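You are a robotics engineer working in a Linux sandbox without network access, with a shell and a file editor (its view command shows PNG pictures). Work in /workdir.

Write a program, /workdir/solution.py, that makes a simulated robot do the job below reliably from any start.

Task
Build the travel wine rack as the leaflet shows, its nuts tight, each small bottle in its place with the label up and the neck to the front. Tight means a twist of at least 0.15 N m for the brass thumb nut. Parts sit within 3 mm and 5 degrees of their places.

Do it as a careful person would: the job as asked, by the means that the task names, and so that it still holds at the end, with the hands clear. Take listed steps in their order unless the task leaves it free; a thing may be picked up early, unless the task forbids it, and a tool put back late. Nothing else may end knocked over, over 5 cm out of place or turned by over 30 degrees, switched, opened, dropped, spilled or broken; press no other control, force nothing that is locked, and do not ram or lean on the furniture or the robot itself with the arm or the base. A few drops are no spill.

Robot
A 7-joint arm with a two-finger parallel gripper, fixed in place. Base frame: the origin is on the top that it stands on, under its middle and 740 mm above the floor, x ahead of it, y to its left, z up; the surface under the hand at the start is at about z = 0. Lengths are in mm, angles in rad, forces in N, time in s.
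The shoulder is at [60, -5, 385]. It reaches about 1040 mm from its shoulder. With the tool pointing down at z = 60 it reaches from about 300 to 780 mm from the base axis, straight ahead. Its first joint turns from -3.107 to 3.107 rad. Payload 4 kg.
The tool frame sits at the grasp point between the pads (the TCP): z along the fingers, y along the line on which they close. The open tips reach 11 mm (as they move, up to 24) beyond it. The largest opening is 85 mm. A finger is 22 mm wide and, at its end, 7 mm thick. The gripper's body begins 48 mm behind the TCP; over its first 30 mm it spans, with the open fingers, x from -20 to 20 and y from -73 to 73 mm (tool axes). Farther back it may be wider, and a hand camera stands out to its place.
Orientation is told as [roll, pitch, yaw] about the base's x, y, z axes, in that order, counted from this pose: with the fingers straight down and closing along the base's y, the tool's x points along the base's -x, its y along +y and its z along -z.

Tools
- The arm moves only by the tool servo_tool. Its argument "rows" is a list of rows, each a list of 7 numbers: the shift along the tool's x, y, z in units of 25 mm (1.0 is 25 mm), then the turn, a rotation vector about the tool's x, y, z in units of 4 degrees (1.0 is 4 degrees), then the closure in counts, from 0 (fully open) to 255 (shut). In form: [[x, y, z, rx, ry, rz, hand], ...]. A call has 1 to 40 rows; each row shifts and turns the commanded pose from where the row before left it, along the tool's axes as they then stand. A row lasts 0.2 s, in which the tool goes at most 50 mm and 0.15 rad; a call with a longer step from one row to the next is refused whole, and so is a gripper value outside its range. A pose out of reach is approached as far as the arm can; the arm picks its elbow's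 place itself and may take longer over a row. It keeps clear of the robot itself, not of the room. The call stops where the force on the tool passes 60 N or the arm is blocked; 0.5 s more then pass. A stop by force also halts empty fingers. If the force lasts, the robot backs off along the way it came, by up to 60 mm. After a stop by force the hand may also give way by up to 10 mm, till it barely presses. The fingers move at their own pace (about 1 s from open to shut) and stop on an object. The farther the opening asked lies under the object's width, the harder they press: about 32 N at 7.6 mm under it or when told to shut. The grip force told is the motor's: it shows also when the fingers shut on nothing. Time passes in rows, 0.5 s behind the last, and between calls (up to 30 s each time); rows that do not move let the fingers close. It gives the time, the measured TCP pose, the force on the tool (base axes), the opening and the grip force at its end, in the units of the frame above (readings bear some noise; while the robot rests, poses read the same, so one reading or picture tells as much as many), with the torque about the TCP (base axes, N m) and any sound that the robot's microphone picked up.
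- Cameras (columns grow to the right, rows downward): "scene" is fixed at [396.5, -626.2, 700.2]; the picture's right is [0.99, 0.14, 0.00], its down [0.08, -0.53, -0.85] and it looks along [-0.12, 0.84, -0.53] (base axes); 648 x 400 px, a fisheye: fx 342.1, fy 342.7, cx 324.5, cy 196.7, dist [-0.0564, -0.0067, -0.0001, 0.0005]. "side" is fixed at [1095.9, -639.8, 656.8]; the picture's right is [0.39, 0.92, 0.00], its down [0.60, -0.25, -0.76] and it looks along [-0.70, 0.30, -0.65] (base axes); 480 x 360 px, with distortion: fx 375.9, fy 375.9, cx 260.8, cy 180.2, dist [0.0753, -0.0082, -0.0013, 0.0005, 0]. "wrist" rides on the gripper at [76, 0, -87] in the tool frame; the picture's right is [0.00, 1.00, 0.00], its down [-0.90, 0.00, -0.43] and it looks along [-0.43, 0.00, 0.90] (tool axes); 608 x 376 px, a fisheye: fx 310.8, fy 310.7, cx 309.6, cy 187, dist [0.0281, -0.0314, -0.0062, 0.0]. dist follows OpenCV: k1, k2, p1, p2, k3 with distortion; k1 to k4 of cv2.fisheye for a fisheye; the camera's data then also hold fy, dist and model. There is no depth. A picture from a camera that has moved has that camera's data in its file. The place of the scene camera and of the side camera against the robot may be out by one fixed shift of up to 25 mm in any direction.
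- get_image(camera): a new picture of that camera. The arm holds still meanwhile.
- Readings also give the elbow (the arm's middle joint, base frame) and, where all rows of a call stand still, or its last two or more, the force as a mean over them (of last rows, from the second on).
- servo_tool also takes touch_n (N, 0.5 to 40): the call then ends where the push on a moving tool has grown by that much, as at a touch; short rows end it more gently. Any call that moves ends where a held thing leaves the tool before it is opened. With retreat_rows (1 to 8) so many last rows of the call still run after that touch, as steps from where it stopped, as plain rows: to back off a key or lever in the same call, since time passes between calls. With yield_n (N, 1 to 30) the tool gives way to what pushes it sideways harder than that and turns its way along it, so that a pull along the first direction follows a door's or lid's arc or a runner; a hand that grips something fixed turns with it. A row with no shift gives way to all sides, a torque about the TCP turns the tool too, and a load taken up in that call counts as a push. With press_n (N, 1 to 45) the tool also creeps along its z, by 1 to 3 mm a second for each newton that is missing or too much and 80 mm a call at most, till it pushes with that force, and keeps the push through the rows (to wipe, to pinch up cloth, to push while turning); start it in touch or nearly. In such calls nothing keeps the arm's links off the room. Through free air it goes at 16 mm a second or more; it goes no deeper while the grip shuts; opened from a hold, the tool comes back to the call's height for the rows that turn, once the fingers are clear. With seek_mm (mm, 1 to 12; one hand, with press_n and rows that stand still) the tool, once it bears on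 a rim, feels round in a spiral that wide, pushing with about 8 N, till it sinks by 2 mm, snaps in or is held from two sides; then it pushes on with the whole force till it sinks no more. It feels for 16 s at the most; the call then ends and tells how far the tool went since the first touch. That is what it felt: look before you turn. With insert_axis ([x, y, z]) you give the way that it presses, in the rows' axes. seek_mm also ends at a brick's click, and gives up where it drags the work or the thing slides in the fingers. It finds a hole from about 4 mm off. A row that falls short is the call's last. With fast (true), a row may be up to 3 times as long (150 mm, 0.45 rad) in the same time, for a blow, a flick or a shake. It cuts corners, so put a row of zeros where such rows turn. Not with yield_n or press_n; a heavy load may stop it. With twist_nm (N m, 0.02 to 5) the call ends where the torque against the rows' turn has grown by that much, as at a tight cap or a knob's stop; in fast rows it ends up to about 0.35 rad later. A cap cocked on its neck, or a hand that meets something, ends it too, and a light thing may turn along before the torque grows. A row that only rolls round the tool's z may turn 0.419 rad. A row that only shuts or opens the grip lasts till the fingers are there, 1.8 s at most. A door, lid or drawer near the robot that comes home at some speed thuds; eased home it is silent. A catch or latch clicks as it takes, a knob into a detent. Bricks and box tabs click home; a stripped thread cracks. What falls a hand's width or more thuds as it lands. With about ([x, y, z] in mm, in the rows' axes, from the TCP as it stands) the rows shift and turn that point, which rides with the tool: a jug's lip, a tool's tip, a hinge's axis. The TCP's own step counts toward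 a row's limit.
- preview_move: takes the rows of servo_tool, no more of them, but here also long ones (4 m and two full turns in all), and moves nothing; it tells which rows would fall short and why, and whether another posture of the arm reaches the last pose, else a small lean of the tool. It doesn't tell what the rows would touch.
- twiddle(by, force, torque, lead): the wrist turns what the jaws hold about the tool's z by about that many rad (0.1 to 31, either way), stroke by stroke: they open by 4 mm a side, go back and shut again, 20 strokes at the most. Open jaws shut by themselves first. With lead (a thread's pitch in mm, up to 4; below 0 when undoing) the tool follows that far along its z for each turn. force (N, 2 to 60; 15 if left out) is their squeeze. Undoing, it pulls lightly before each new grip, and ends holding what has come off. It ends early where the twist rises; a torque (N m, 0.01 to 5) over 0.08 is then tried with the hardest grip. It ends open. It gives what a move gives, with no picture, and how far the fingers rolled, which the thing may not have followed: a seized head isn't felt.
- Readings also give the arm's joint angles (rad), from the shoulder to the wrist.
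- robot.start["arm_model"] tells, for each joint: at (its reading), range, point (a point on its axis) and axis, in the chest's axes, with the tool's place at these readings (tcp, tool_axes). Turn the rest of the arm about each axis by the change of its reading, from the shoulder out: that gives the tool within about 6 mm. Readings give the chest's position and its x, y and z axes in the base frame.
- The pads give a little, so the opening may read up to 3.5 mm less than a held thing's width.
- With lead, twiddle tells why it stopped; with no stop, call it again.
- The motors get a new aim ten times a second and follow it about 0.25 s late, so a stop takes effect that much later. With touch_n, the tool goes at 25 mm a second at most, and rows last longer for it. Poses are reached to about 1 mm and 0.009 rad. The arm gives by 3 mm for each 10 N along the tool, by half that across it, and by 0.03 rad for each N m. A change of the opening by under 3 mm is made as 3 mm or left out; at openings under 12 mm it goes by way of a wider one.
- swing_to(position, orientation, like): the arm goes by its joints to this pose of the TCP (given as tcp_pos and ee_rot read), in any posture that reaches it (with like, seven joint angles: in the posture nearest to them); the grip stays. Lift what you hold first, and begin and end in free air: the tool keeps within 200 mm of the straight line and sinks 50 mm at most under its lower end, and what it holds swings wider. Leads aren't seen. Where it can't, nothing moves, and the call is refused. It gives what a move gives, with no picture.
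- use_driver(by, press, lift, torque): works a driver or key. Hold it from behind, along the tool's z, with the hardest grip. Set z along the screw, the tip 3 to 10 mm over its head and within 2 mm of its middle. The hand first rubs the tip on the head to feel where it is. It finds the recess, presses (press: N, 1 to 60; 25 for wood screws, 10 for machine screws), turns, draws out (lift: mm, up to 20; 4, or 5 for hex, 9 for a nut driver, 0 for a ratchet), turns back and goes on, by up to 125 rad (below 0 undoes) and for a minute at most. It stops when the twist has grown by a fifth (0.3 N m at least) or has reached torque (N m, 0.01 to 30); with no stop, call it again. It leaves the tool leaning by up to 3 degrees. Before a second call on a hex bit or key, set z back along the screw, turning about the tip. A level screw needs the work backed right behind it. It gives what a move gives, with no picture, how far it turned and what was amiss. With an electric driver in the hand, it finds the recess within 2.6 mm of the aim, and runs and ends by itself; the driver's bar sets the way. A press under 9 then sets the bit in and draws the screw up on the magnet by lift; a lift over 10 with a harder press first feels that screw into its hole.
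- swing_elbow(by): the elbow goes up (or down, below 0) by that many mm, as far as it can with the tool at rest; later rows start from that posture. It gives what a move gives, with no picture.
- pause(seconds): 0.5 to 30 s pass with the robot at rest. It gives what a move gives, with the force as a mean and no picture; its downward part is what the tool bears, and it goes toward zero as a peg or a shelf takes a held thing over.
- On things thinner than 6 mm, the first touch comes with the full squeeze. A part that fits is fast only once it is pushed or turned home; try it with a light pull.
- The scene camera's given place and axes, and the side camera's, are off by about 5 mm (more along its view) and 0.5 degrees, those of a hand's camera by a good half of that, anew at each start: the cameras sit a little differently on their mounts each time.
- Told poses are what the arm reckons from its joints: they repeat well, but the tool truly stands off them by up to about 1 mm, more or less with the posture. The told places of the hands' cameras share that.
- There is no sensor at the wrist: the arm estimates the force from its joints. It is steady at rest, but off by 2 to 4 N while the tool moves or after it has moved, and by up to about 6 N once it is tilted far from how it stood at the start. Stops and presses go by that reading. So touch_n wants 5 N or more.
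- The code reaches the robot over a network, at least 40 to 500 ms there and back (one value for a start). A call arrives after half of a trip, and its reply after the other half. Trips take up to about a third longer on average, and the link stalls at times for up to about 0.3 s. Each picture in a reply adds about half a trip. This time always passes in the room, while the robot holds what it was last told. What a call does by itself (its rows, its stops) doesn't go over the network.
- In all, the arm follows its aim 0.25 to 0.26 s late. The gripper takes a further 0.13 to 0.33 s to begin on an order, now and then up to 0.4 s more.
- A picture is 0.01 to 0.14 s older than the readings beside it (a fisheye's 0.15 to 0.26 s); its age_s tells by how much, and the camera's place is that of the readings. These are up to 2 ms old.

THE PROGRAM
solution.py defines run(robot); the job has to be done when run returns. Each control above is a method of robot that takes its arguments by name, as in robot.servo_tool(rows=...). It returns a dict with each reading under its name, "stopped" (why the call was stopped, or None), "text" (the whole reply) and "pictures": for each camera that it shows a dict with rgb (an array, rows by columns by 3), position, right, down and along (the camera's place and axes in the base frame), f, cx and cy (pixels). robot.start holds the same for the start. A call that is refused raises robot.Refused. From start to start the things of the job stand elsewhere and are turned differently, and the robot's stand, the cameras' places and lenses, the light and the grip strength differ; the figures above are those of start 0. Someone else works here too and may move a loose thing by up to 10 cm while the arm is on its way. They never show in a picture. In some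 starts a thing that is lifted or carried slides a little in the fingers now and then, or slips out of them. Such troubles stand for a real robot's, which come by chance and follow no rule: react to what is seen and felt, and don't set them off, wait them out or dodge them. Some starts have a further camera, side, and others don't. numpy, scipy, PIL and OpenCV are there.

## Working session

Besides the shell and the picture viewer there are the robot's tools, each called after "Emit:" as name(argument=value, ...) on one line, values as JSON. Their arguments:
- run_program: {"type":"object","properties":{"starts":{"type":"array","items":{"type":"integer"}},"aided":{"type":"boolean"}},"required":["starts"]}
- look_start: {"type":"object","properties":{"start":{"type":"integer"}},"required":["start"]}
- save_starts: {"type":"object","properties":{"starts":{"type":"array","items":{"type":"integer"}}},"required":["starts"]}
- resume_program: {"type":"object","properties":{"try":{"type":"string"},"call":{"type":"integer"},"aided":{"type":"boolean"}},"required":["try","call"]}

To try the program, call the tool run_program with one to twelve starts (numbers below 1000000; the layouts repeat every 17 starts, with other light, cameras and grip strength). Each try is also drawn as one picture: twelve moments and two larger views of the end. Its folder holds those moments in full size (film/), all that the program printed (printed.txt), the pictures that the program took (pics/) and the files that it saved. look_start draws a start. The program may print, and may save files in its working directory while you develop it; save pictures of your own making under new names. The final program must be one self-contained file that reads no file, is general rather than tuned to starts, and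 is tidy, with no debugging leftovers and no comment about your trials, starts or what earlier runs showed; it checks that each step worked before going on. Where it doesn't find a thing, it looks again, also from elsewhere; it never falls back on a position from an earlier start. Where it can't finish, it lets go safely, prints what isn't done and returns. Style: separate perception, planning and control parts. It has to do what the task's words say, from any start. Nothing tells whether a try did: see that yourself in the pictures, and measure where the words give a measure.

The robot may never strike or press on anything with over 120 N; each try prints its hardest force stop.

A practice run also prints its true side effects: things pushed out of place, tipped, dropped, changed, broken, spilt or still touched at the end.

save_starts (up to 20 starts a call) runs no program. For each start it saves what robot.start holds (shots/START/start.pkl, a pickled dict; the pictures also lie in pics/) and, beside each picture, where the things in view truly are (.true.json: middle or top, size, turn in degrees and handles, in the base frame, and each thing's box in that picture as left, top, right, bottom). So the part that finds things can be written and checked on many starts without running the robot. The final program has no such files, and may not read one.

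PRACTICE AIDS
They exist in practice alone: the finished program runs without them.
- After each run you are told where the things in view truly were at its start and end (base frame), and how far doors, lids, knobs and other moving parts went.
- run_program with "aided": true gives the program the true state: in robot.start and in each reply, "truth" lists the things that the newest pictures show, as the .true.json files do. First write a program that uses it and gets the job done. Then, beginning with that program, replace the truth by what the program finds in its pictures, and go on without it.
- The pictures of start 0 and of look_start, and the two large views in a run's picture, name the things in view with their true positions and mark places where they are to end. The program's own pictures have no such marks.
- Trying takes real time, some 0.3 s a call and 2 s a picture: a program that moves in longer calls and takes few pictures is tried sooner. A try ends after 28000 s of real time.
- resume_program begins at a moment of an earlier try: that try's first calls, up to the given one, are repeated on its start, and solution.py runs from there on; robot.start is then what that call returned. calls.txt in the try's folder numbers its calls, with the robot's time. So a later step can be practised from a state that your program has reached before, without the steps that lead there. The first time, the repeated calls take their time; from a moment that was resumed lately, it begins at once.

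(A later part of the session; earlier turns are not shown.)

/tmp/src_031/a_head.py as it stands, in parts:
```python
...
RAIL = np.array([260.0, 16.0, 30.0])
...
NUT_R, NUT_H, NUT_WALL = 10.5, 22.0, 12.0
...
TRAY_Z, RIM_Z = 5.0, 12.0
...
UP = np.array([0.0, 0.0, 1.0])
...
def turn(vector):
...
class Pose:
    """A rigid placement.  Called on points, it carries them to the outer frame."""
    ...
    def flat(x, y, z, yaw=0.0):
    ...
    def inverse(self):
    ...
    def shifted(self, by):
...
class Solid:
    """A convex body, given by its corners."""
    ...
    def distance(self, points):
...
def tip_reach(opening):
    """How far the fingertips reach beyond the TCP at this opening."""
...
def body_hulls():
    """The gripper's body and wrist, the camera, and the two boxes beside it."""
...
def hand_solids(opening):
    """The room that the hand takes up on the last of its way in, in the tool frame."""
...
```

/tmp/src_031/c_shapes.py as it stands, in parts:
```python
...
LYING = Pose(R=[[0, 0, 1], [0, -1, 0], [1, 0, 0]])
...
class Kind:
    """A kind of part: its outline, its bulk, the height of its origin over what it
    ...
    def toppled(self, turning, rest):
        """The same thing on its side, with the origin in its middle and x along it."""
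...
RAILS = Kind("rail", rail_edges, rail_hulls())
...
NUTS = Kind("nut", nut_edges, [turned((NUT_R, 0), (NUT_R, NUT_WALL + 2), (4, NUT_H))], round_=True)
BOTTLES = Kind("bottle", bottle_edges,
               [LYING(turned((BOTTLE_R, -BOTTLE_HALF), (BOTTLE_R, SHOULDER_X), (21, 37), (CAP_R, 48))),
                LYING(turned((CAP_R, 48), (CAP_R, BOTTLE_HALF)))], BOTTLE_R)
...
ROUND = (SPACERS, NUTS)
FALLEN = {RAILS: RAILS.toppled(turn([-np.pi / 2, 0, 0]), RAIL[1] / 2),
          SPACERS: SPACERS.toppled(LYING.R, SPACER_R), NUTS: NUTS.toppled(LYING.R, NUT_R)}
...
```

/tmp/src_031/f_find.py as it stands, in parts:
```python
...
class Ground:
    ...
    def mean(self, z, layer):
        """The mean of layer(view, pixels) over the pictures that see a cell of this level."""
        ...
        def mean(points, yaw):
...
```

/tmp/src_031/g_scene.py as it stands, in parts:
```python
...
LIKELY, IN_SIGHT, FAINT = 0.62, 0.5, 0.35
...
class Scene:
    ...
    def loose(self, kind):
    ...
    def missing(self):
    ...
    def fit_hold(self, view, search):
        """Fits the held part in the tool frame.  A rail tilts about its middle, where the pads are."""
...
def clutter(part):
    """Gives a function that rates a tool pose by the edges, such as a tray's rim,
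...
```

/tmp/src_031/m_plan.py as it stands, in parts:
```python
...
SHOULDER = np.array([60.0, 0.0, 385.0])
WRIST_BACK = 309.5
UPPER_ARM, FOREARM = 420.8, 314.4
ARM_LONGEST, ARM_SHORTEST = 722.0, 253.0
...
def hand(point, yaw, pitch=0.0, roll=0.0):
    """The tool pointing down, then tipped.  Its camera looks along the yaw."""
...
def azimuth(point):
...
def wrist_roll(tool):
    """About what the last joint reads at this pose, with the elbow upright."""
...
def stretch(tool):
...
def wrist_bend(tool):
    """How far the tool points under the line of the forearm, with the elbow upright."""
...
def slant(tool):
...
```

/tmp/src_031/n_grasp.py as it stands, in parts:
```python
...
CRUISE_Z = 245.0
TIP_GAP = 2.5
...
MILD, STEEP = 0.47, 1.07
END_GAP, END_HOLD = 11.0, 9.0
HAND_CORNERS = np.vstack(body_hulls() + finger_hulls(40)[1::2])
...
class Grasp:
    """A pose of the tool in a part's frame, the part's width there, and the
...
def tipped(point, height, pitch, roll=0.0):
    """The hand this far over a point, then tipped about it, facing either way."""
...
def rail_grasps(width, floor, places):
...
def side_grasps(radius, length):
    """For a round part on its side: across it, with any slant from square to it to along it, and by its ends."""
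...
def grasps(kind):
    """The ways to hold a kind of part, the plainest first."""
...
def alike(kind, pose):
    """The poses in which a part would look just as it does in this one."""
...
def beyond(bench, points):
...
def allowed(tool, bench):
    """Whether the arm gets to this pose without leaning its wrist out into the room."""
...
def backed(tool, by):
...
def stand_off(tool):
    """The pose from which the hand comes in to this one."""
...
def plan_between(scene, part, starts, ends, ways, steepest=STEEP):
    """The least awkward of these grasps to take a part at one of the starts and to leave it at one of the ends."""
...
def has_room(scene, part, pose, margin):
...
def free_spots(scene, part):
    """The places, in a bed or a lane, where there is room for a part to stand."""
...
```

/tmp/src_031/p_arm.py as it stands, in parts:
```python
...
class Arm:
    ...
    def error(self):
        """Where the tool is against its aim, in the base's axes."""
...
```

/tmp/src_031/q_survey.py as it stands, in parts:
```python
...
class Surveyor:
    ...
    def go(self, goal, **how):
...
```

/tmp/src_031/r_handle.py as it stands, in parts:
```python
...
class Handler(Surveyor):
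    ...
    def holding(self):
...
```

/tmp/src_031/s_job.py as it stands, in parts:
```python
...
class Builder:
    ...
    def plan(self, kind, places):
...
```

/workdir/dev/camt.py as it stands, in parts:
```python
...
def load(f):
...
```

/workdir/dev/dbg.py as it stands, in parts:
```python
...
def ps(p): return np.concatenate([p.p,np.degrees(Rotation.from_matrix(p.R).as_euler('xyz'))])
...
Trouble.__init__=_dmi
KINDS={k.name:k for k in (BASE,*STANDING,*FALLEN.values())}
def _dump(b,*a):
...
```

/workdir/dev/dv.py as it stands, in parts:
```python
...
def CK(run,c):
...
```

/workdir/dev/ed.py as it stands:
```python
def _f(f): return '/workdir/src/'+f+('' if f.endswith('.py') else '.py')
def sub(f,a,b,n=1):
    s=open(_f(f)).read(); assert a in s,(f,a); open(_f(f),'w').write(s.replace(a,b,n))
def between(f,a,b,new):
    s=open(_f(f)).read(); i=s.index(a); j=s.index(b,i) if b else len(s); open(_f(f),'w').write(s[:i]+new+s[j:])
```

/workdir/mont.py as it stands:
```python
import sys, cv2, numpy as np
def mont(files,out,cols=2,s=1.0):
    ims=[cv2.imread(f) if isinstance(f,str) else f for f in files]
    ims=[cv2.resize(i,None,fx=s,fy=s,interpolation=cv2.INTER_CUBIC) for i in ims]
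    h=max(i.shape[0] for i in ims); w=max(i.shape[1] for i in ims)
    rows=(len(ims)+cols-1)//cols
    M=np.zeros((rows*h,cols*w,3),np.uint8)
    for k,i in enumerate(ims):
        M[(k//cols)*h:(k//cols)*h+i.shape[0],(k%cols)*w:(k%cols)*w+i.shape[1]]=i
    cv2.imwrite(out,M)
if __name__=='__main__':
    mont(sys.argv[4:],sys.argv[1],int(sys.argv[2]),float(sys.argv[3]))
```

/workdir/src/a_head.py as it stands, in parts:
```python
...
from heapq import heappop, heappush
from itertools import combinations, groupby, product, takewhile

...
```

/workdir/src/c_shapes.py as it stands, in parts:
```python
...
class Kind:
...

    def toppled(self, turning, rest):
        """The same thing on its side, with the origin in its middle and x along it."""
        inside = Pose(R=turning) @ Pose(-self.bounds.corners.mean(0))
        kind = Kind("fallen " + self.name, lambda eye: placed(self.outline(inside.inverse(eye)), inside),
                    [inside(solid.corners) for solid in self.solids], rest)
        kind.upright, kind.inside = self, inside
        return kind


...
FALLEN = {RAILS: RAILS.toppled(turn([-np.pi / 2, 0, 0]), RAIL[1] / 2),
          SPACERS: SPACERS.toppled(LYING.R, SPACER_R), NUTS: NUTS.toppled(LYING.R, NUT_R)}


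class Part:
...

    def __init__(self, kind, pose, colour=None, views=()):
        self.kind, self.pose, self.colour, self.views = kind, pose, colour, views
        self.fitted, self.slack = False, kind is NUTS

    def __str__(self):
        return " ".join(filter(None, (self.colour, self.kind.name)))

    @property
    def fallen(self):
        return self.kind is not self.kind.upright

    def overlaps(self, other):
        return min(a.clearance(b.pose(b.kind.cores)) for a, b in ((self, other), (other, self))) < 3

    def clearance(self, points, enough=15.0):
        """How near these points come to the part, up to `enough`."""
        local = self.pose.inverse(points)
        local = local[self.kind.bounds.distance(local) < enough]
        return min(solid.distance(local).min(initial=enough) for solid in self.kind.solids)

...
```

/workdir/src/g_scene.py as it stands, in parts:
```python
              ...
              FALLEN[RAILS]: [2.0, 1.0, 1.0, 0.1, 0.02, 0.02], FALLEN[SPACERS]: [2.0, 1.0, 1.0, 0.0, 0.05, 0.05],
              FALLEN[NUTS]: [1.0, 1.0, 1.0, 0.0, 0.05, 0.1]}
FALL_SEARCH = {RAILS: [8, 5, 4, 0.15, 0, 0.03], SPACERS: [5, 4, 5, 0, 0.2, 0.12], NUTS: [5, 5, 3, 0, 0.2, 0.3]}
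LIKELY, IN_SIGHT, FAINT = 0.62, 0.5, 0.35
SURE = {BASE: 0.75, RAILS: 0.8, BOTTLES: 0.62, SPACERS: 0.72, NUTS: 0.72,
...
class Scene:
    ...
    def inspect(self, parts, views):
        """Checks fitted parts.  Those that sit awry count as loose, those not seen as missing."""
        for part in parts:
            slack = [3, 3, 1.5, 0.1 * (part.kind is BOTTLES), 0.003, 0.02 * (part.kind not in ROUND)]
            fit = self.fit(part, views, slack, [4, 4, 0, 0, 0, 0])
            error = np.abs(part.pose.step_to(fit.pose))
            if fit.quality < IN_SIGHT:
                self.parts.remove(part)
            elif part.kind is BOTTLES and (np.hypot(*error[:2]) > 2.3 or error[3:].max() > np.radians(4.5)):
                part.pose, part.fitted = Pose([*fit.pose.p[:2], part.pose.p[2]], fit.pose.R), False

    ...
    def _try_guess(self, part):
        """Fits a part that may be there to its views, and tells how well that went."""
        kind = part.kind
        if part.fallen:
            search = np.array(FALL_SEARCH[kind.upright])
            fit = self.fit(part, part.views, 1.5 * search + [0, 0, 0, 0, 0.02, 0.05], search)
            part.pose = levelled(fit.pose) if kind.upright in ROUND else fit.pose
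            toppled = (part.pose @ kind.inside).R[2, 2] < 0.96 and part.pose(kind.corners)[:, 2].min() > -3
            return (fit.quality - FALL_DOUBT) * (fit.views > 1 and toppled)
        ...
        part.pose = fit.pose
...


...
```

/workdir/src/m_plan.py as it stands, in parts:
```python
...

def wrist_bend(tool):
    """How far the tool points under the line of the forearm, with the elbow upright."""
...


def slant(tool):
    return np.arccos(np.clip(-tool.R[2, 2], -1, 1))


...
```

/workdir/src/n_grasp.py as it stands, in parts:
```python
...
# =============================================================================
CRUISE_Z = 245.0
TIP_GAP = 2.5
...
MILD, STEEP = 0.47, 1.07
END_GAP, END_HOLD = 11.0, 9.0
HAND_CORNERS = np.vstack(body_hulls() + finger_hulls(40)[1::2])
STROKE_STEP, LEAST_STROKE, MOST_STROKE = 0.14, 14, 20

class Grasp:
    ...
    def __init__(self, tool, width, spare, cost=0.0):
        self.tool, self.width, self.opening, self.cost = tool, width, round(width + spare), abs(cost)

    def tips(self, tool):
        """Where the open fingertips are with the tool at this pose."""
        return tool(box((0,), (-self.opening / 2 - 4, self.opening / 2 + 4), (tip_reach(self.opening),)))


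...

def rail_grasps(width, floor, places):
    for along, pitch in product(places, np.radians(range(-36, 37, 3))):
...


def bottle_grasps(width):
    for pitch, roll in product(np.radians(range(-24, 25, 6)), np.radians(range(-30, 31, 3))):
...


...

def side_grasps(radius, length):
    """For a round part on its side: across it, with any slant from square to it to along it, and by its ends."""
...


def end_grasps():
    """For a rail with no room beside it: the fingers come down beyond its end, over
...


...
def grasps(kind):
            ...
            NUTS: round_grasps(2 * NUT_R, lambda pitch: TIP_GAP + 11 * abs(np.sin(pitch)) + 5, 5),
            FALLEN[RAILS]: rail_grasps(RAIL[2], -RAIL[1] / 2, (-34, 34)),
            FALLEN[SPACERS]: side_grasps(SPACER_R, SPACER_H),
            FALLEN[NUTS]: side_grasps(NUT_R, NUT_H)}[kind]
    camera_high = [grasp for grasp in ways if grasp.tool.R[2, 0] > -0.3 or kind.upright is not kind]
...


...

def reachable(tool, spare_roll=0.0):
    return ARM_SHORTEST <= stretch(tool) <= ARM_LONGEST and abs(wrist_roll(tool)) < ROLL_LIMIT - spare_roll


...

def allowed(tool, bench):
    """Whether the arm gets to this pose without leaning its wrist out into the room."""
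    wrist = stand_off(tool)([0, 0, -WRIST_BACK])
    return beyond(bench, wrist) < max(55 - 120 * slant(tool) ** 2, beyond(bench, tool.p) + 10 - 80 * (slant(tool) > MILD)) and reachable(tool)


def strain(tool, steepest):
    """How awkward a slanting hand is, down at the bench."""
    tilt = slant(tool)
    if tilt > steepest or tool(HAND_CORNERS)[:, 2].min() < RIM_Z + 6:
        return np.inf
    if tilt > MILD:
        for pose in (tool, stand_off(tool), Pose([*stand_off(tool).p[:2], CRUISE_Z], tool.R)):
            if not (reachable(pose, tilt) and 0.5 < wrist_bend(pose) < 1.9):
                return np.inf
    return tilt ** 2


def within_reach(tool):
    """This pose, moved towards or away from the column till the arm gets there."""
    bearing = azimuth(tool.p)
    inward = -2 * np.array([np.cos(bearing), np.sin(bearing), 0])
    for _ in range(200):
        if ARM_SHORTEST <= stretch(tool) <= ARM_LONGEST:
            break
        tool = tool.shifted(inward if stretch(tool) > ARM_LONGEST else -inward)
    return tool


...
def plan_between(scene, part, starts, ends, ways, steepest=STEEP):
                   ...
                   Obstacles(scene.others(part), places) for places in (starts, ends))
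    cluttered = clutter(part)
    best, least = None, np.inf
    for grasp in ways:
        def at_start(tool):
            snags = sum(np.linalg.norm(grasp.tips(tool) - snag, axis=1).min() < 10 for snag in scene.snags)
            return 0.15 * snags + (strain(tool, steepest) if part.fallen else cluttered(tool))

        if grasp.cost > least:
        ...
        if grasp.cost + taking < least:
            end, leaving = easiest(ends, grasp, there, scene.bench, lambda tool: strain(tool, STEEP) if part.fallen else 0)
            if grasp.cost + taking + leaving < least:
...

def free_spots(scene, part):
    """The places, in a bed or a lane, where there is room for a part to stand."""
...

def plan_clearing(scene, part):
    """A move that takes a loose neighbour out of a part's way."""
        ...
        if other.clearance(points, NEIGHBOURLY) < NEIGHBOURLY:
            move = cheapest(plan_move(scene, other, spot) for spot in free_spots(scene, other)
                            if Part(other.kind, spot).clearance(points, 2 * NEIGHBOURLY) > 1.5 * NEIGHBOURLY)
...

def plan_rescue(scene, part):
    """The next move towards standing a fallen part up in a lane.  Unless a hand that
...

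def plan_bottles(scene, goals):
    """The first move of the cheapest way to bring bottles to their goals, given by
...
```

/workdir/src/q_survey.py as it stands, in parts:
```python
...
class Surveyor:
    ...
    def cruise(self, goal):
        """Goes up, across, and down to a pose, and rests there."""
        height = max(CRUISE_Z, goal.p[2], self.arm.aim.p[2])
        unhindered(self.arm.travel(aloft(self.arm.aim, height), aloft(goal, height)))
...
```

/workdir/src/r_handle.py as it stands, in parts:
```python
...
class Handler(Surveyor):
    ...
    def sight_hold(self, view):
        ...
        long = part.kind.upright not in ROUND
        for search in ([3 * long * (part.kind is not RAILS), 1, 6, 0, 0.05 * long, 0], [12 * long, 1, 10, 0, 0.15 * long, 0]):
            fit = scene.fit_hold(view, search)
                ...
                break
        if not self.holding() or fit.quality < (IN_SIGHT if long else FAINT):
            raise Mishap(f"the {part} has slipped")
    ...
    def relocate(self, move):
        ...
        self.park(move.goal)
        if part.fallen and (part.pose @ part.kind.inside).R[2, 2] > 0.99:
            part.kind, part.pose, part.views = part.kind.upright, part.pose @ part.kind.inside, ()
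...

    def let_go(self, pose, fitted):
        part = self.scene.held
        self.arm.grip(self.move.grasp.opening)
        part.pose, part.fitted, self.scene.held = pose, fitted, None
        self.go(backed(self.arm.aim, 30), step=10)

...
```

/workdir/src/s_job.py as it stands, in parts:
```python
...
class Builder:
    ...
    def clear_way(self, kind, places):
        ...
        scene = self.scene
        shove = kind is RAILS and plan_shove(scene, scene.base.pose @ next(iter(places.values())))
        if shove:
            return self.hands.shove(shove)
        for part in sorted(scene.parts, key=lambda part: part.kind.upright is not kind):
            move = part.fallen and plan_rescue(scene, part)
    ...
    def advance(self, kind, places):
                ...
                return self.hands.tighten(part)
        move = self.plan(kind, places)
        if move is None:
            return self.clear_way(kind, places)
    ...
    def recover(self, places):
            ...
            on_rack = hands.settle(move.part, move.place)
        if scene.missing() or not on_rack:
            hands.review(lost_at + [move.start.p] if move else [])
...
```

```bash
cd /workdir; cat > /tmp/p.py <<'E'
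exec(open('/workdir/dev/ed.py').read())
# shapes
sub('c_shapes','''    def toppled(self, turning, rest):
        """The same thing on its side, with the origin in its middle and x along it."""
        inside = Pose(R=turning) @ Pose(-self.bounds.corners.mean(0))
        kind = Kind("fallen " + self.name,''','''    def toppled(self, turning, rest, how="fallen"):
        """The same thing resting on another side, with the origin in its middle."""
        inside = Pose(R=turning) @ Pose(-self.bounds.corners.mean(0))
        kind = Kind(f"{how} {self.name}",''')
sub('c_shapes','''NUTS: NUTS.toppled(LYING.R, NUT_R)}
''','''NUTS: NUTS.toppled(LYING.R, NUT_R)}
ON_END = RAILS.toppled(LYING.R, RAIL[0] / 2, "upended")
''')
sub('c_shapes','''    def overlaps(self, other):''','''    @property
    def bottom(self):
        return self.pose(self.kind.corners)[:, 2].min()

    def overlaps(self, other):''')
# scene
sub('g_scene','''FALLEN[NUTS]: [1.0, 1.0, 1.0, 0.0, 0.05, 0.1]}''','''FALLEN[NUTS]: [1.0, 1.0, 1.0, 0.0, 0.05, 0.1], ON_END: [1.0, 0.6, 1.0, 0.006, 0.02, 0.02]}''')
sub('g_scene','''and part.pose(kind.corners)[:, 2].min() > -3''','''and part.bottom > -3''')
sub('g_scene','''            slack = [3, 3, 1.5, 0.1 * (part.kind is BOTTLES), 0.003, 0.02 * (part.kind not in ROUND)]
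            fit = self.fit(part, views, slack, [4, 4, 0, 0, 0, 0])
''','''            bottle = part.kind is BOTTLES
            slack = [8 if bottle else 3, 3, 1.5, 0.1 * bottle, 0.003, 0.02 * (part.kind not in ROUND)]
            fit = self.fit(part, views, slack, [16 if bottle else 4, 4, 0, 0, 0, 0])
''')
sub('g_scene','''elif part.kind is BOTTLES and (np.hypot(*error[:2]) > 2.3 or''','''elif bottle and (np.hypot(*error[:2]) > 2.0 or''')
# grasps
sub('n_grasp','CRUISE_Z = 245.0','CRUISE_Z, LOFTY_Z = 245.0, 335.0')
sub('n_grasp','''        self.tool, self.width, self.opening, self.cost = tool, width, round(width + spare), abs(cost)
''','''        self.tool, self.width, self.opening, self.cost = tool, width, round(width + spare), abs(cost)

    def lowest(self, tool):
        """The height of the open fingers' lowest corner with the tool at this pose."""
        return tool(np.vstack([solid.corners for solid in hand_solids(self.opening)[:4]]))[:, 2].min()
''')
between('n_grasp','def rail_grasps','def bottle_grasps','''def rail_grasps(width, floor, places, frame=Pose(), spare=10, cost=0.0):
    """Across a rail at these places along it, with the tips just over this floor."""
    for along, pitch in product(places, np.radians(range(-36, 37, 3))):
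        for tool in tipped([along, 0, floor + TIP_GAP + 11 * abs(np.sin(pitch))], tip_reach(width), pitch):
            yield Grasp(frame @ tool, width, spare, cost + abs(pitch) + abs(along) / 200)


def fallen_rail_grasps():
    """Across a rail that lies on its side, and for one that leans, shallower ones on either pair of faces."""
    yield from rail_grasps(RAIL[2], -RAIL[1] / 2, (-34, 34))
    yield from rail_grasps(RAIL[2], -2, (-34, 34), cost=0.3)
    for floor in (4, 11, 18):
        yield from rail_grasps(RAIL[1], floor, (-34, 34), FALLEN[RAILS].inside, cost=floor / 60)


''')
between('n_grasp','def side_grasps','def end_grasps','''def side_grasps(radius, length, askew=()):
    """For a round part on its side: across it, with any slant from square to it to along it,
    by its ends, and if need be askew by these angles."""
    for pitch in np.radians(range(-60, 91, 5)):
        least, best = 11 * np.cos(pitch) + 1.5 - length / 2, 12 * np.sin(pitch)
        low = 11 * abs(np.sin(pitch)) + 1.5 - radius
        for along in {max(least, best + shift) for shift in ((-14, 0, 11, 18) if length > 30 else (-length,))}:
            for tool in tipped([along, 0, low], tip_reach(2 * radius), pitch):
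                yield Grasp(tool, 2 * radius, 8, (along - best) / 300)
        for aside in (-5, 0, 5) if abs(pitch) < MILD else ():
            for tool in tipped([aside, 0, low], tip_reach(length), pitch):
                yield Grasp(Pose.flat(0, 0, 0, np.pi / 2) @ tool, length, 8, 0.1 + abs(aside) / 300)
                for yaw in askew:
                    yield Grasp(Pose.flat(0, 0, 0, yaw) @ tool, length + 1.5, 11, 0.5 + abs(aside) / 100)


''')
sub('n_grasp','''            FALLEN[RAILS]: rail_grasps(RAIL[2], -RAIL[1] / 2, (-34, 34)),
''','''            ON_END: rail_grasps(RAIL[1], 0, (-34, 34), ON_END.inside, 20),
            FALLEN[RAILS]: fallen_rail_grasps(),
''')
sub('n_grasp','side_grasps(NUT_R, NUT_H)}','side_grasps(NUT_R, NUT_H, np.radians([0, 22, 45, 68, 112, 135, 158]))}')
sub('n_grasp','''def reachable(tool''','''def restated(pose, kind, other):
    """The poses that a part of one kind at this pose has when it is thought of as of the other kind."""
    return [same @ other.inside.inverse for same in alike(kind.upright, pose @ kind.inside)]


def reachable(tool''')
between('n_grasp','def allowed','def within_reach','''def allowed(tool, bench):
    """Whether the arm gets to this pose without leaning its wrist out into the room."""
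    tilt, wrist = slant(tool), stand_off(tool)([0, 0, -WRIST_BACK])
    limit = max(55 - 120 * tilt ** 2, beyond(bench, tool.p) + 10 - 80 * (tilt > MILD))
    return beyond(bench, wrist) < limit and reachable(tool)


def cruising_height(scene):
    """High enough for the rack, and for a rail on its end as long as one has to be righted."""
    return LOFTY_Z if scene.loose(FALLEN[RAILS]) + scene.loose(ON_END) else CRUISE_Z


def strain(scene, tool, grasp, floor, steepest=STEEP):
    """How awkward a slanting hand is, down at the bench."""
    tilt, over = slant(tool), stand_off(tool)
    if tilt > steepest or tool(HAND_CORNERS)[:, 2].min() < RIM_Z + 6 or grasp.lowest(tool) < floor:
        return np.inf
    if tilt > MILD:
        for pose in (tool, over, Pose([*over.p[:2], cruising_height(scene)], tool.R)):
            if not (reachable(pose, tilt) and 0.5 < wrist_bend(pose) < 1.9):
                return np.inf
    return tilt ** 2


''')
sub('n_grasp','''            return 0.15 * snags + (strain(tool, steepest) if part.fallen else cluttered(tool))
''','''            return 0.15 * snags + (strain(scene, tool, grasp, floor, steepest) if part.fallen else cluttered(tool))

        def at_end(tool):
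            return strain(scene, tool, grasp, TRAY_Z - 0.5) if part.fallen else 0.0
''')
sub('n_grasp','''scene.bench, lambda tool: strain(tool, STEEP) if part.fallen else 0)''','''scene.bench, at_end)''')
sub('n_grasp','''    cluttered = clutter(part)
''','''    cluttered, floor = clutter(part), min(part.bottom, TRAY_Z) - 0.5
''')
between('n_grasp','def free_spots','def plan_clearing','''def free_spots(scene, part, kind):
    """The places, in a bed or a lane, where a part has room to rest as one of this kind."""
    shifts = (0,) if kind is RAILS else (-90, -30, 30, 90)
    spots = scene.beds if kind is BOTTLES else [lane @ Pose([x, 0, kind.rest]) for lane in scene.lanes for x in shifts]
    return [spot for spot in spots if has_room(scene, part, spot @ kind.inside @ part.kind.inside.inverse, 12)]


''')
sub('n_grasp','for spot in free_spots(scene, other)','for spot in free_spots(scene, other, other.kind)')
between('n_grasp','def plan_rescue','def plan_bottles','''def stands(scene, rail, lanes):
    """The poses in which a fallen rail may be stood on its end, to be taken from there to one of these lanes."""
    ends = [lane @ ON_END.inside.inverse for lane in lanes]
    steep = [grasp for grasp in grasps(ON_END) if slant(grasp.tool) < STEEP]
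    spots = sorted(free_spots(scene, rail, ON_END), key=lambda spot: beyond(scene.bench, spot.p))
    poses = (spot @ Pose.flat(0, 0, 0, yaw) for spot in spots for yaw in np.arange(12) * np.pi / 6)
    usable = islice((pose for pose in poses if plan_between(scene, rail, [pose], ends, steep)), MOST_STANDS)
    return [same for pose in usable for same in restated(pose, ON_END, rail.kind)]


def plan_rescue(scene, part):
    """The next move towards standing a fallen part up in a lane.  A rail on its side goes by way of
    standing on its end.  What can't be taken in the right way where it lies is first laid flat in a lane."""
    kind, upright = part.kind, part.kind.upright
    spots = [pose for spot in free_spots(scene, part, upright) for poses in [alike(upright, spot)]
             if plan_between(scene, part, poses, poses, grasps(upright)) for pose in poses]
    starts, ends = alike(kind, part.pose), [spot @ kind.inside.inverse for spot in spots]
    berths = [pose for pose in (spot.shifted(kind.rest * UP) for spot in spots)
              if has_room(scene, part, pose, 8) and beyond(scene.bench, pose(kind.corners)) < 6]
    if not berths:
        return None
    berthed = any(np.linalg.norm(pose.p - part.pose.p) < 8 for pose in berths)
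    move = plan_between(scene, part, starts, ends, grasps(kind), STEEP if berthed or upright is RAILS else MILD)
    if not move and kind is FALLEN[RAILS]:
        ends = stands(scene, part, spots)
        move = ends and plan_between(scene, part, starts, ends, grasps(kind))
    raising = ends and not move and plan_between(scene, part, berths, ends, grasps(kind))
    if raising:
        for steepest, goals in product((MILD, STEEP), [alike(kind, raising.start)] + [berths] * (not berthed)):
            move = move or plan_between(scene, part, starts, goals, grasps(kind), steepest)
    return move or None


''')
sub('n_grasp','END_GAP, END_HOLD = 11.0, 9.0\n','END_GAP, END_HOLD = 11.0, 9.0\nMOST_STANDS = 24\n')
sub('a_head','groupby, product','groupby, islice, product')
# control
sub('q_survey','height = max(CRUISE_Z, goal.p[2], self.arm.aim.p[2])','height = max(cruising_height(self.scene), goal.p[2], self.arm.aim.p[2])')
between('r_handle','        for search in ([3 * long','        if not self.holding() or fit.quality','''        fit = scene.fit_hold(view, [3 * long * (part.kind is not RAILS), 1, 6, 0, 0.05 * long, 0])
        if fit.quality < CLEAR:
            slid = scene.fit_hold(view, [12 * long, 1, 12, 0, 0.15 * long, 0])
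            fit = slid if slid.quality > fit.quality + 0.1 * (fit.quality > IN_SIGHT) else fit
''')
sub('g_scene','LIKELY, IN_SIGHT, FAINT = 0.62, 0.5, 0.35','CLEAR, LIKELY, IN_SIGHT, FAINT = 0.85, 0.62, 0.5, 0.35')
between('r_handle','        if part.fallen and (part.pose @ part.kind.inside)','    def let_go','''        for kind in (part.kind.upright, ON_END) if part.fallen else ():
            standing = [pose for pose in restated(part.pose, part.kind, kind) if pose.R[2, 2] > 0.99]
            if standing and kind.upright is part.kind.upright:
                part.kind, part.pose, part.views, part.slack = kind, standing[0], (), kind is NUTS

''')
sub('r_handle','''        part.pose, part.fitted, self.scene.held = pose, fitted, None
        self.go(backed(self.arm.aim, 30), step=10)''','''        part.pose, part.fitted, self.scene.held = pose, fitted, None
        self.go(backed(self.arm.aim, 30 if slant(self.arm.aim) < 0.7 else 60), step=10)''')
sub('s_job','''        move = self.plan(kind, places)
''','''        move = None if self.scene.loose(ON_END) else self.plan(kind, places)
''')
sub('s_job','''        shove = kind is RAILS and plan_shove''','''        shove = kind is RAILS and not scene.loose(ON_END) and plan_shove''')
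sub('s_job','key=lambda part: part.kind.upright is not kind)','key=lambda part: (part.kind is not ON_END, part.kind.upright is not kind))')
sub('s_job','if scene.missing() or not on_rack:','if (scene.missing() or not on_rack) and not scene.loose(ON_END):')
E
python3 /tmp/p.py; sed -i 's/(BASE,\*STANDING,\*FALLEN.values())/(BASE,ON_END,*STANDING,*FALLEN.values())/' dev/dbg.py dev/dv.py
cat > /tmp/a.py <<'E'
exec(open('/workdir/dev/dv.py').read())
def deg(t): return '%.0f%s/w%.0f/r%.1f/b%.1f/s%.0f'%(np.degrees(slant(t)),'h' if t.R[2,0]>0 else 'l',beyond(sc.bench,stand_off(t)([0,0,-WRIST_BACK])),wrist_roll(t),wrist_bend(t),stretch(t))
for R,c in (((31,227),526),((31,228),629),((31,229),1136)):
    sc=CK(R,c); p=[p for p in sc.parts if p.fallen][0]
    for _ in range(4):
        t=time.time(); m=plan_rescue(sc,p)
        if not m: print('none'); break
        print(R,p,'%.0fs'%(time.time()-t),m.grasp.width,deg(m.start@m.grasp.tool),'>',ps(m.goal).round(),deg(m.goal@m.grasp.tool)); p.pose=m.goal
        for kind in (p.kind.upright, ON_END):
            st=[q for q in restated(p.pose,p.kind,kind) if q.R[2,2]>.99]
            if st and kind.upright is p.kind.upright: p.kind,p.pose=kind,st[0]
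        if not p.fallen: break
# self collision
for k in (FALLEN[RAILS],ON_END):
    o={}
    for g in grasps(k):
        loc=g.tool.inverse(k.skin); d=min(Solid(h).distance(loc).min() for h in body_hulls())
        key=(g.width,round(np.degrees(np.arcsin(np.clip((k.inside.R.T@g.tool.R)[0,2],-1,1))))) ; o[key]=min(o.get(key,99),d)
    print(k.name,{a:round(b) for a,b in o.items() if abs(a[1])>=30})
E
OMP_NUM_THREADS=1 python3 /tmp/a.py
```

```text
none
none
(31, 229) fallen nut 51s 23.5 15l/w-158/r-0.3/b1.0/s592 > [ 125. -416.   16.   -0.   -0.    3.] 15l/w-115/r1.6/b0.2/s410
(31, 229) fallen nut 17s 21.0 45l/w-74/r1.0/b0.9/s521 > [ 711. -464.   16.  112.  -90.  158.] 45h/w-30/r-1.2/b0.7/s703
fallen rail {(np.float64(30.0), 30): 25, (np.float64(30.0), -30): 25, (np.float64(30.0), 33): 19, (np.float64(30.0), -33): 19, (np.float64(16.0), 30): 18, (np.float64(16.0), -30): 18, (np.float64(30.0), 36): 15, (np.float64(30.0), -36): 15, (np.float64(16.0), 33): 14, (np.float64(16.0), -33): 14, (np.float64(16.0), 36): 9, (np.float64(16.0), -36): 9}
upended rail {(np.float64(16.0), 30): 16, (np.float64(16.0), -30): 16, (np.float64(16.0), 33): 10, (np.float64(16.0), -33): 10, (np.float64(16.0), 36): 5, (np.float64(16.0), -36): 5}
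```

```bash
cd /workdir; cat > /tmp/a.py <<'E'
exec(open('/workdir/dev/dv.py').read())
from collections import Counter
def why(t,g,floor):
    tilt,over=slant(t),stand_off(t)
    if tilt>STEEP: return 'steep'
    if t(HAND_CORNERS)[:,2].min()<RIM_Z+6: return 'low'
    if g.lowest(t)<floor: return 'floor'
    for n,pose in enumerate((t,over,Pose([*over.p[:2],335],t.R))):
        if not ARM_SHORTEST<=stretch(pose)<=ARM_LONGEST: return 'reach%d'%n
        if not reachable(pose,tilt): return 'roll'
        if not .5<wrist_bend(pose)<1.9: return 'bend%d'%n
    if not allowed(t,sc.bench): return 'wall'
    return 'ok'+('h' if t.R[2,0]>0 else 'l')
for R,c in (((31,227),526),((31,228),629)):
    sc=CK(R,c); p=[p for p in sc.parts if p.fallen][0]
    print('start',Counter(why(p.pose@g.tool,g,min(p.bottom,5)-.5) for g in grasps(p.kind) if g.width==30 and slant(g.tool)>.5))
    spots=[q for s in free_spots(sc,p,RAILS) for q in alike(RAILS,s)]; print([s.p.round() for s in spots[::2]])
    for s in spots[::2]: print(' lane',Counter(why(q@ON_END.inside.inverse@g.tool,g,4.5) for q in alike(RAILS,s) for g in grasps(ON_END) if slant(g.tool)<STEEP))
    for s in free_spots(sc,p,ON_END)[::2]:
        print(' stand',s.p.round(),Counter(why(s@Pose.flat(0,0,0,y)@g.tool,g,4.5) for y in np.arange(12)*np.pi/6 for g in grasps(ON_END) if slant(g.tool)<STEEP))
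    t=time.time(); print(len(stands(sc,p,spots)),time.time()-t)
E
OMP_NUM_THREADS=1 python3 /tmp/a.py
```

```text
start Counter({'reach0': 24, 'roll': 12, 'bend0': 8, 'okh': 4})
[array([  65., -411.,    5.]), array([  58., -465.,    5.]), array([ 730., -464.,    5.]), array([ 730., -409.,    5.])]
 lane Counter({'bend0': 10, 'okl': 6, 'okh': 3, 'roll': 3, 'wall': 2})
 lane Counter({'wall': 11, 'bend0': 6, 'okh': 3, 'okl': 3, 'roll': 1})
 lane Counter({'reach0': 12, 'roll': 6, 'okh': 3, 'bend0': 2, 'bend1': 1})
 lane Counter({'reach0': 12, 'roll': 6, 'bend0': 5, 'okh': 1})
 stand [ 155. -423.  135.] Counter({'roll': 47, 'bend0': 39, 'reach0': 26, 'wall': 12, 'bend1': 8, 'bend2': 6, 'okl': 6})
 stand [  36. -408.  135.] Counter({'roll': 50, 'bend0': 33, 'reach0': 30, 'wall': 12, 'bend2': 10, 'bend1': 6, 'okl': 3})
 stand [ 148. -477.  135.] Counter({'reach0': 44, 'roll': 42, 'bend0': 34, 'bend2': 11, 'wall': 6, 'okl': 6, 'bend1': 1})
 stand [  29. -461.  135.] Counter({'roll': 44, 'bend0': 37, 'reach0': 36, 'wall': 12, 'bend1': 8, 'bend2': 3, 'okl': 3, 'okh': 1})
 stand [ 820. -464.  135.] Counter({'reach0': 108, 'roll': 18, 'bend0': 18})
 stand [ 700. -463.  135.] Counter({'reach0': 96, 'roll': 24, 'bend0': 19, 'wall': 5})
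 stand [ 640. -409.  135.] Counter({'reach0': 84, 'bend0': 28, 'roll': 20, 'wall': 12})
 stand [ 760. -410.  135.] Counter({'reach0': 96, 'roll': 18, 'bend0': 18, 'wall': 12})
12 1.1167149543762207
start Counter({'reach0': 36, 'roll': 6, 'okh': 4, 'bend0': 2})
[array([ 153., -474.,    5.]), array([ 152., -420.,    5.]), array([ 781., -463.,    5.]), array([ 781., -410.,    5.])]
 lane Counter({'bend0': 6, 'wall': 6, 'okl': 6, 'okh': 4, 'roll': 2})
 lane Counter({'bend0': 12, 'okl': 6, 'okh': 3, 'roll': 3})
 lane Counter({'reach0': 18, 'roll': 3, 'okh': 2, 'bend0': 1})
 lane Counter({'reach0': 12, 'roll': 6, 'okh': 3, 'bend0': 2, 'bend1': 1})
 stand [ 243. -473.  135.] Counter({'reach0': 46, 'roll': 41, 'bend0': 31, 'wall': 8, 'bend2': 7, 'okl': 6, 'bend1': 5})
 stand [ 123. -475.  135.] Counter({'reach0': 44, 'roll': 42, 'bend0': 31, 'wall': 10, 'bend1': 5, 'bend2': 5, 'okl': 5, 'reach1': 1, 'okh': 1})
 stand [  62. -422.  135.] Counter({'roll': 48, 'bend0': 38, 'reach0': 32, 'wall': 10, 'bend2': 9, 'bend1': 5, 'okl': 2})
 stand [ 182. -420.  135.] Counter({'roll': 46, 'bend0': 40, 'reach0': 28, 'bend2': 8, 'okl': 8, 'wall': 8, 'bend1': 6})
 stand [ 871. -463.  135.] Counter({'reach0': 112, 'roll': 16, 'bend0': 16})
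 stand [ 751. -463.  135.] Counter({'reach0': 102, 'roll': 20, 'bend0': 18, 'wall': 4})
 stand [ 691. -409.  135.] Counter({'reach0': 84, 'wall': 22, 'roll': 20, 'bend0': 18})
 stand [ 811. -410.  135.] Counter({'reach0': 108, 'roll': 18, 'bend0': 18})
18 1.0934197902679443
```

```bash
cd /workdir; cat > /tmp/a.py <<'E'
exec(open('/workdir/dev/dv.py').read())
s=pickle.load(open('/workdir/shots/0/start.pkl','rb'))
for j in s['arm_model']['joints'] if isinstance(s['arm_model'],dict) and 'joints' in s['arm_model'] else [s['arm_model']]: print(j)
E
python3 /tmp/a.py; grep -l "TAKE fallen" runs/*/log.txt | tr '\n' ' '; grep -h "TAKE fallen" runs/02[7-9]*/log.txt runs/031*/log.txt | cut -c1-150
```

```text
{'at': [0.08779, 0.53826, 0.71471, 1.48266, -0.36216, 1.25419, -2.47174], 'range': [[-3.05433, 3.05433], [-2.19911, 2.19911], [-3.05433, 3.05433], [0.03491, 2.53073], [-3.05433, 3.05433], [-2.04204, 2.04204], [-3.05433, 3.05433]], 'point': [[60.0, 0.0, -128.3], [60.5, -5.4, 0.0], [168.5, -2.2, 180.7], [279.0, 12.3, 359.2], [437.6, -105.5, 292.4], [516.7, -167.8, 259.6], [517.1, -167.7, 92.1]], 'axis': [[0.0, 0.0, 1.0], [-0.0877, 0.9961, 0.0], [-0.5106, -0.045, -0.8586], [0.4943, 0.8018, -0.3359], [-0.7457, 0.5897, 0.3101], [0.6205, 0.7842, 0.001], [-0.0017, 0.0001, 1.0]], 'slides': [False, False, False, False, False, False, False], 'tcp': [517.4, -167.7, -49.9], 'tool_axes': [[-1.0, -0.0005, -0.0017], [-0.0005, 1.0, -0.0001], [0.0017, -0.0001, -1.0]]}
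runs/025_start1/log.txt runs/027_start201/log.txt runs/028_start201/log.txt runs/028_start206/log.txt runs/028_start208/log.txt runs/028_start213/log.txt runs/029_start214/log.txt == TAKE fallen spacer [698.4 -213.7 13.3 0.0 0.0 158.2] to [176.8 -324.6 13.3 0.0 -0.1 -99.2] pitch,roll [0.0 0.0] c522
== TAKE fallen spacer [793.3 -201.9 13.4 0.0 -0.1 1.7] to [176.8 -324.6 13.3 0.0 -0.1 -99.2] pitch,roll [10.0 -0.0] c554
== TAKE fallen spacer [189.4 -473.0 12.3 0.0 0.0 -173.3] to [78.1 -411.7 32.1 129.8 -89.9 101.0] pitch,roll [40.0 0.0] c584
== TAKE fallen spacer [190.3 -473.8 12.5 0.0 0.2 -173.6] to [78.1 -411.7 32.1 129.8 -89.9 101.0] pitch,roll [40.0 0.0] c613
== TAKE fallen spacer [190.3 -473.8 12.6 0.0 -0.4 -173.7] to [78.1 -411.7 32.1 129.8 -89.9 101.0] pitch,roll [40.0 0.0] c636
== TAKE fallen spacer [716.8 -213.9 13.8 0.0 0.5 155.1] to [128.0 -302.5 13.4 0.0 -0.1 -114.3] pitch,roll [0.0 0.0] c487
== TAKE fallen spacer [196.9 -419.7 12.3 0.0 0.0 -8.5] to [177.5 -324.7 32.1 -170.7 -89.9 86.4] pitch,roll [-45.0 0.0] c518
== TAKE fallen spacer [709.8 -257.6 15.4 0.0 4.8 -177.9] to [128.4 -302.6 13.2 0.0 -0.1 -114.3] pitch,roll [-5.0 0.0] c578
== TAKE fallen spacer [196.9 -419.7 12.3 0.0 0.0 -8.5] to [177.8 -324.8 32.0 -170.5 -89.9 86.3] pitch,roll [-45.0 0.0] c606
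== TAKE fallen nut [660.7 -477.5 16.2 -0.0 2.2 136.3] to [128.0 -302.8 16.8 -0.0 0.1 65.6] pitch,roll [10.0 0.0] c955
== TAKE fallen nut [196.9 -419.7 15.5 0.0 0.0 -8.5] to [177.4 -325.1 17.3 -153.3 -89.9 68.9] pitch,roll [-45.0 0.0] c984
== TAKE fallen nut [669.7 -414.4 16.6 0.0 -1.4 152.0] to [307.0 157.9 16.0 0.1 -0.0 163.4] pitch,roll [25.0 0.0] c1060
== TAKE fallen nut [690.7 -463.2 15.5 -0.0 0.0 90.0] to [124.4 -303.1 17.3 178.0 -89.9 66.9] pitch,roll [45.0 0.0] c1090
== TAKE fallen spacer [589.0 -297.8 12.9 0.0 0.2 -62.6] to [-210.2 316.1 12.8 0.0 -0.1 90.3] pitch,roll [-5.0 0.0] c515
== TAKE fallen spacer [105.7 -419.3 12.3 -0.0 -0.0 -1.6] to [-264.2 315.7 31.6 163.5 -89.9 -58.2] pitch,roll [-45.0 0.0] c542
== TAKE fallen spacer [595.0 -214.8 13.6 0.0 -0.1 151.3] to [-208.4 316.7 12.8 0.1 -0.1 90.0] pitch,roll [-5.0 0.0] c655
== TAKE fallen spacer [105.7 -419.3 12.3 -0.0 -0.0 -1.6] to [-262.4 316.5 31.5 147.7 -89.9 -42.7] pitch,roll [-45.0 0.0] c684
== TAKE fallen nut [554.4 -358.5 16.7 0.0 -1.3 114.2] to [-239.5 -169.4 16.4 0.0 0.1 -13.4] pitch,roll [0.0 0.0] c988
== TAKE fallen nut [591.2 -463.5 15.5 -0.0 0.0 74.9] to [-209.3 377.1 17.4 139.1 -89.9 -49.0] pitch,roll [45.0 0.0] c1016
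== TAKE fallen nut [98.1 -400.8 16.4 0.0 -1.1 147.5] to [-238.8 -169.0 16.5 0.0 0.1 -13.6] pitch,roll [0.0 0.0] c1077
== TAKE fallen nut [591.2 -463.5 15.5 -0.0 0.0 74.9] to [-207.3 317.4 17.4 142.4 -89.9 -52.5] pitch,roll [45.0 0.0] c1108
== TAKE fallen spacer [555.4 216.2 13.5 0.0 -0.6 140.9] to [211.9 -238.5 11.8 0.0 -0.0 60.0] pitch,roll [0.0 0.0] c425
== TAKE fallen spacer [671.4 93.5 12.3 -0.0 0.0 104.9] to [212.0 -292.5 30.4 -70.9 -90.0 -49.1] pitch,roll [40.0 0.0] c452
== TAKE fallen spacer [519.2 215.4 14.9 0.0 4.8 -115.7] to [211.3 -239.5 11.8 -0.0 0.0 -120.1] pitch,roll [5.0 -0.0] c510
== TAKE fallen spacer [517.6 216.6 13.5 -0.0 -0.1 66.2] to [211.3 -239.5 11.8 -0.0 0.0 -120.1] pitch,roll [-5.0 0.0] c542
== TAKE fallen spacer [520.6 214.8 13.1 0.0 -0.5 66.9] to [211.3 -239.5 11.8 -0.0 0.0 -120.1] pitch,roll [-5.0 0.0] c583
== TAKE fallen spacer [520.8 214.8 13.7 0.0 0.3 -113.2] to [211.3 -239.5 11.8 0.0 -0.0 59.9] pitch,roll [-5.0 0.0] c614
== TAKE fallen spacer [671.4 93.5 12.3 -0.0 0.0 104.9] to [211.2 -293.5 30.5 -68.7 -90.0 -51.5] pitch,roll [40.0 0.0] c649
== TAKE fallen nut [615.4 115.6 17.0 0.0 17.8 171.3] to [212.1 -292.4 15.2 0.0 -0.0 60.0] pitch,roll [-5.0 0.0] c946
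== TAKE fallen nut [709.5 55.2 15.5 -0.0 0.0 104.9] to [-245.0 -237.4 15.9 -99.5 -90.0 -78.0] pitch,roll [45.0 0.0] c972
== TAKE fallen nut [594.0 122.2 16.6 0.0 18.7 158.7] to [209.8 -294.5 15.2 0.0 -0.0 59.5] pitch,roll [-5.0 0.0] c1028
== TAKE fallen nut [709.5 55.2 15.5 -0.0 0.0 104.9] to [-246.8 -235.7 15.9 -101.7 -90.0 -76.3] pitch,roll [45.0 0.0] c1056
== TAKE fallen spacer [594.3 -214.5 12.8 0.0 1.2 148.8] to [-289.2 215.0 12.6 0.1 0.1 113.7] pitch,roll [0.0 0.0] c523
== TAKE fallen spacer [65.4 -418.5 12.3 -0.0 -0.0 -2.3] to [-338.6 193.2 31.5 66.0 -89.8 62.7] pitch,roll [-45.0 0.0] c547
== TAKE fallen spacer [595.7 -255.1 31.5 -0.0 -53.5 -7.8] to [-339.8 192.4 31.4 50.7 -89.8 63.3] pitch,roll [-70.0 0.0] c659
== TAKE fallen spacer [167.7 -310.8 15.7 0.0 -11.9 -66.2] to [-288.4 215.1 12.5 -0.1 -0.1 -66.0] pitch,roll [-25.0 0.0] c721
== TAKE fallen spacer [65.4 -418.5 12.3 -0.0 -0.0 -2.3] to [-337.8 193.0 31.3 64.3 -89.9 64.7] pitch,roll [-45.0 0.0] c750
== TAKE fallen nut [553.8 -323.3 16.9 0.0 0.5 -62.5] to [-291.7 214.0 16.3 -0.1 -0.1 -65.9] pitch,roll [0.0 0.0] c1108
== TAKE fallen nut [65.4 -418.5 15.5 -0.0 -0.0 -2.3] to [-45.4 -383.9 17.7 145.3 -89.9 61.1] pitch,roll [-45.0 0.0] c1139
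== TAKE fallen nut [551.6 -306.6 16.6 0.0 1.6 90.7] to [-24.0 -377.6 16.7 -0.1 0.1 50.5] pitch,roll [0.0 0.0] c1250
== TAKE fallen nut [34.4 -459.2 15.5 -0.0 0.0 4.6] to [-27.4 -297.1 17.0 143.2 -89.8 72.3] pitch,roll [45.0 0.0] c1277
```

```bash
cd /workdir; cat > /tmp/p.py <<'E'
exec(open('/workdir/dev/ed.py').read())
between('m_plan','def wrist_bend','def slant','''def in_forearm(tool):
    """The tool's axes in those of the forearm, with the elbow upright: z along it, x to its underside."""
    wrist, length = tool([0, 0, -WRIST_BACK]), stretch(tool)
    corner = np.arccos(np.clip((length ** 2 + FOREARM ** 2 - UPPER_ARM ** 2) / (2 * length * FOREARM), -1, 1))
    rise = np.arcsin((wrist - SHOULDER)[2] / length) - corner
    return turn([0, rise - np.pi / 2, 0]) @ turn([0, 0, -azimuth(wrist)]) @ tool.R


def wrist_bend(tool):
    """How far the tool points under the line of the forearm."""
    return np.arctan2(*in_forearm(tool)[[0, 2], 2])


def wrist_angles(tool):
    """The sizes of the last three joints' angles."""
    axes = in_forearm(tool)
    return np.abs([np.arctan2(axes[1, 2], axes[0, 2]), np.arccos(np.clip(axes[2, 2], -1, 1)), np.arctan2(axes[2, 1], axes[2, 0])])


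''')
sub('n_grasp','''    if tilt > MILD:
        for pose in (tool, over, Pose([*over.p[:2], cruising_height(scene)], tool.R)):
            if not (reachable(pose, tilt) and 0.5 < wrist_bend(pose) < 1.9):
                return np.inf
    return tilt ** 2
''','''    twist = 0.0
    for pose in (Pose([*over.p[:2], cruising_height(scene)], tool.R), over, tool) if tilt > MILD else ():
        twist, bend, roll = wrist_angles(pose)
        if not (reachable(pose, 0.2) and twist < 1.9 and 0.5 < bend < 1.85 and roll < 2.5):
            return np.inf
    return tilt ** 2 + 0.05 * twist ** 2
''')
E
python3 /tmp/p.py
cat > /tmp/a.py <<'E'
exec(open('/workdir/dev/dv.py').read())
s=pickle.load(open('/workdir/shots/0/start.pkl','rb'))
t=hand([500,-100,50],2.,.3,.5); print(wrist_angles(t),wrist_roll(t),wrist_bend(t)); t=hand([500,-100,50],2.); print(wrist_angles(t),wrist_roll(t),wrist_bend(t))
def deg(t): return '%.0f%s/w%.0f/r%.1f/%s/s%.0f'%(np.degrees(slant(t)),'h' if t.R[2,0]>0 else 'l',beyond(sc.bench,stand_off(t)([0,0,-WRIST_BACK])),wrist_roll(t),wrist_angles(t).round(1),stretch(t))
for R,c in (((31,227),526),((31,228),629),((31,229),1136)):
    sc=CK(R,c); p=[p for p in sc.parts if p.fallen][0]
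    for _ in range(4):
        t=time.time(); m=plan_rescue(sc,p)
        if not m: print('none'); break
        print(R,p,'%.0fs'%(time.time()-t),m.grasp.width,deg(m.start@m.grasp.tool),'>',m.goal.p.round(),deg(m.goal@m.grasp.tool)); p.pose=m.goal
        for kind in (p.kind.upright, ON_END):
            st=[q for q in restated(p.pose,p.kind,kind) if q.R[2,2]>.99]
            if st and kind.upright is p.kind.upright: p.kind,p.pose=kind,st[0]
        if not p.fallen: break
E
OMP_NUM_THREADS=1 python3 /tmp/a.py
```

```text
[0.55 0.98 1.56] -1.1437012736542391 0.9068963508400117
[0.   0.4  0.92] -0.9181160524491605 0.4030114872741858
none
none
(31, 229) fallen nut 51s 23.5 15l/w-158/r-0.3/[0.1 1.  0.2]/s592 > [ 651. -464.   15.] 15l/w-135/r2.3/[0.3 0.9 2.1]/s691
(31, 229) fallen nut 6s 21.0 45h/w-37/r-1.5/[0.9 1.2 1.9]/s707 > [ 125. -416.   16.] 45l/w-74/r1.0/[0.8 1.  0.4]/s522
```

```bash
cd /workdir; cat > /tmp/a.py <<'E'
exec(open('/workdir/dev/dv.py').read())
def why(t,g,floor):
    tilt,over=slant(t),stand_off(t)
    if tilt>STEEP: return 'steep'
    for n,pose in enumerate((t,over,Pose([*over.p[:2],335],t.R))):
        if not ARM_SHORTEST<=stretch(pose)<=ARM_LONGEST: return 'far%d'%n
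        if not reachable(pose,.2): return 'wr'
        tw,b,r=wrist_angles(pose)
        if tw>1.9: return 'tw%.1f'%tw
        if not .5<b<1.85: return 'b%.1f'%b
        if r>2.5: return 'roll'
    if not allowed(t,sc.bench): return 'wall'
    return 'OK'
R,c=(31,228),629
sc=CK(R,c); p=[p for p in sc.parts if p.fallen][0]
print([(round(np.degrees(slant(g.tool))),g.tool.R[2,0]>0,g.tool.p[0].round()) for g in grasps(p.kind) if g.width==30 and slant(g.tool)>.5 and why(p.pose@g.tool,g,0)=='OK'])
for xy in ([60,-420],[150,-420],[240,-473],[690,-410],[560,-250],[600,-350]):
  for cam in (1,-1):
    print(xy,'high' if cam>0 else 'low',' '.join('%5s'%why(hand([*xy,145],azimuth(xy)+a+(cam<0)*np.pi,-cam*np.radians(55)),None,0) for a in np.arange(-6,6)*np.pi/6))
t=hand([0,0,0],0,-1.); print(t.R)
E
OMP_NUM_THREADS=1 python3 /tmp/a.py
```

```text
[(30, np.False_, np.float64(-46.0)), (30, np.True_, np.float64(-46.0)), (33, np.False_, np.float64(-47.0)), (33, np.True_, np.float64(-47.0)), (36, np.False_, np.float64(-48.0)), (36, np.True_, np.float64(-48.0)), (30, np.False_, np.float64(-46.0)), (30, np.True_, np.float64(-46.0)), (33, np.False_, np.float64(-47.0)), (33, np.True_, np.float64(-47.0)), (36, np.False_, np.float64(-48.0)), (36, np.True_, np.float64(-48.0))]
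[60, -420] high  b2.0  b2.1  b2.0    OK    OK  far0  far0  far0  wall  wall  b2.0  b2.1
[60, -420] low    wr    wr  roll  roll  roll  far0  far0  far0  roll  roll  roll    wr
[150, -420] high  b2.0  b1.9  b2.0    OK    OK tw2.2  far0 tw2.2  wall  wall  b2.0  b1.9
[150, -420] low    wr    wr  roll  roll  roll tw2.2  far0 tw2.2  roll  roll  roll    wr
[240, -473] high  far0  far0  b2.0    OK    OK tw2.2    wr tw2.2  wall  wall  b2.0  far0
[240, -473] low  far0  far0  roll  roll  roll tw2.2 tw3.1 tw2.2  roll  roll  roll  far0
[690, -410] high  far0  far0  far0  far0  wall  wall    wr    OK  wall  far0  far0  far0
[690, -410] low  far0  far0  far0  far0  wall  wall tw3.1    OK  wall  far0  far0  far0
[560, -250] high  far0  far0  far0  wall  wall tw2.2    wr tw2.2    OK  wall  far0  far0
[560, -250] low  far0  far0  far0  wall  roll tw2.2 tw3.1 tw2.2  roll  wall  far0  far0
[600, -350] high  far0  far0  far0  far2  wall tw2.1    wr tw2.1  wall  far2  far0  far0
[600, -350] low  far0  far0  far0  far2  wall tw2.1 tw3.1 tw2.1  wall  far2  far0  far0
[[-0.54  0.    0.84]
 [ 0.    1.    0.  ]
 [-0.84  0.   -0.54]]
```

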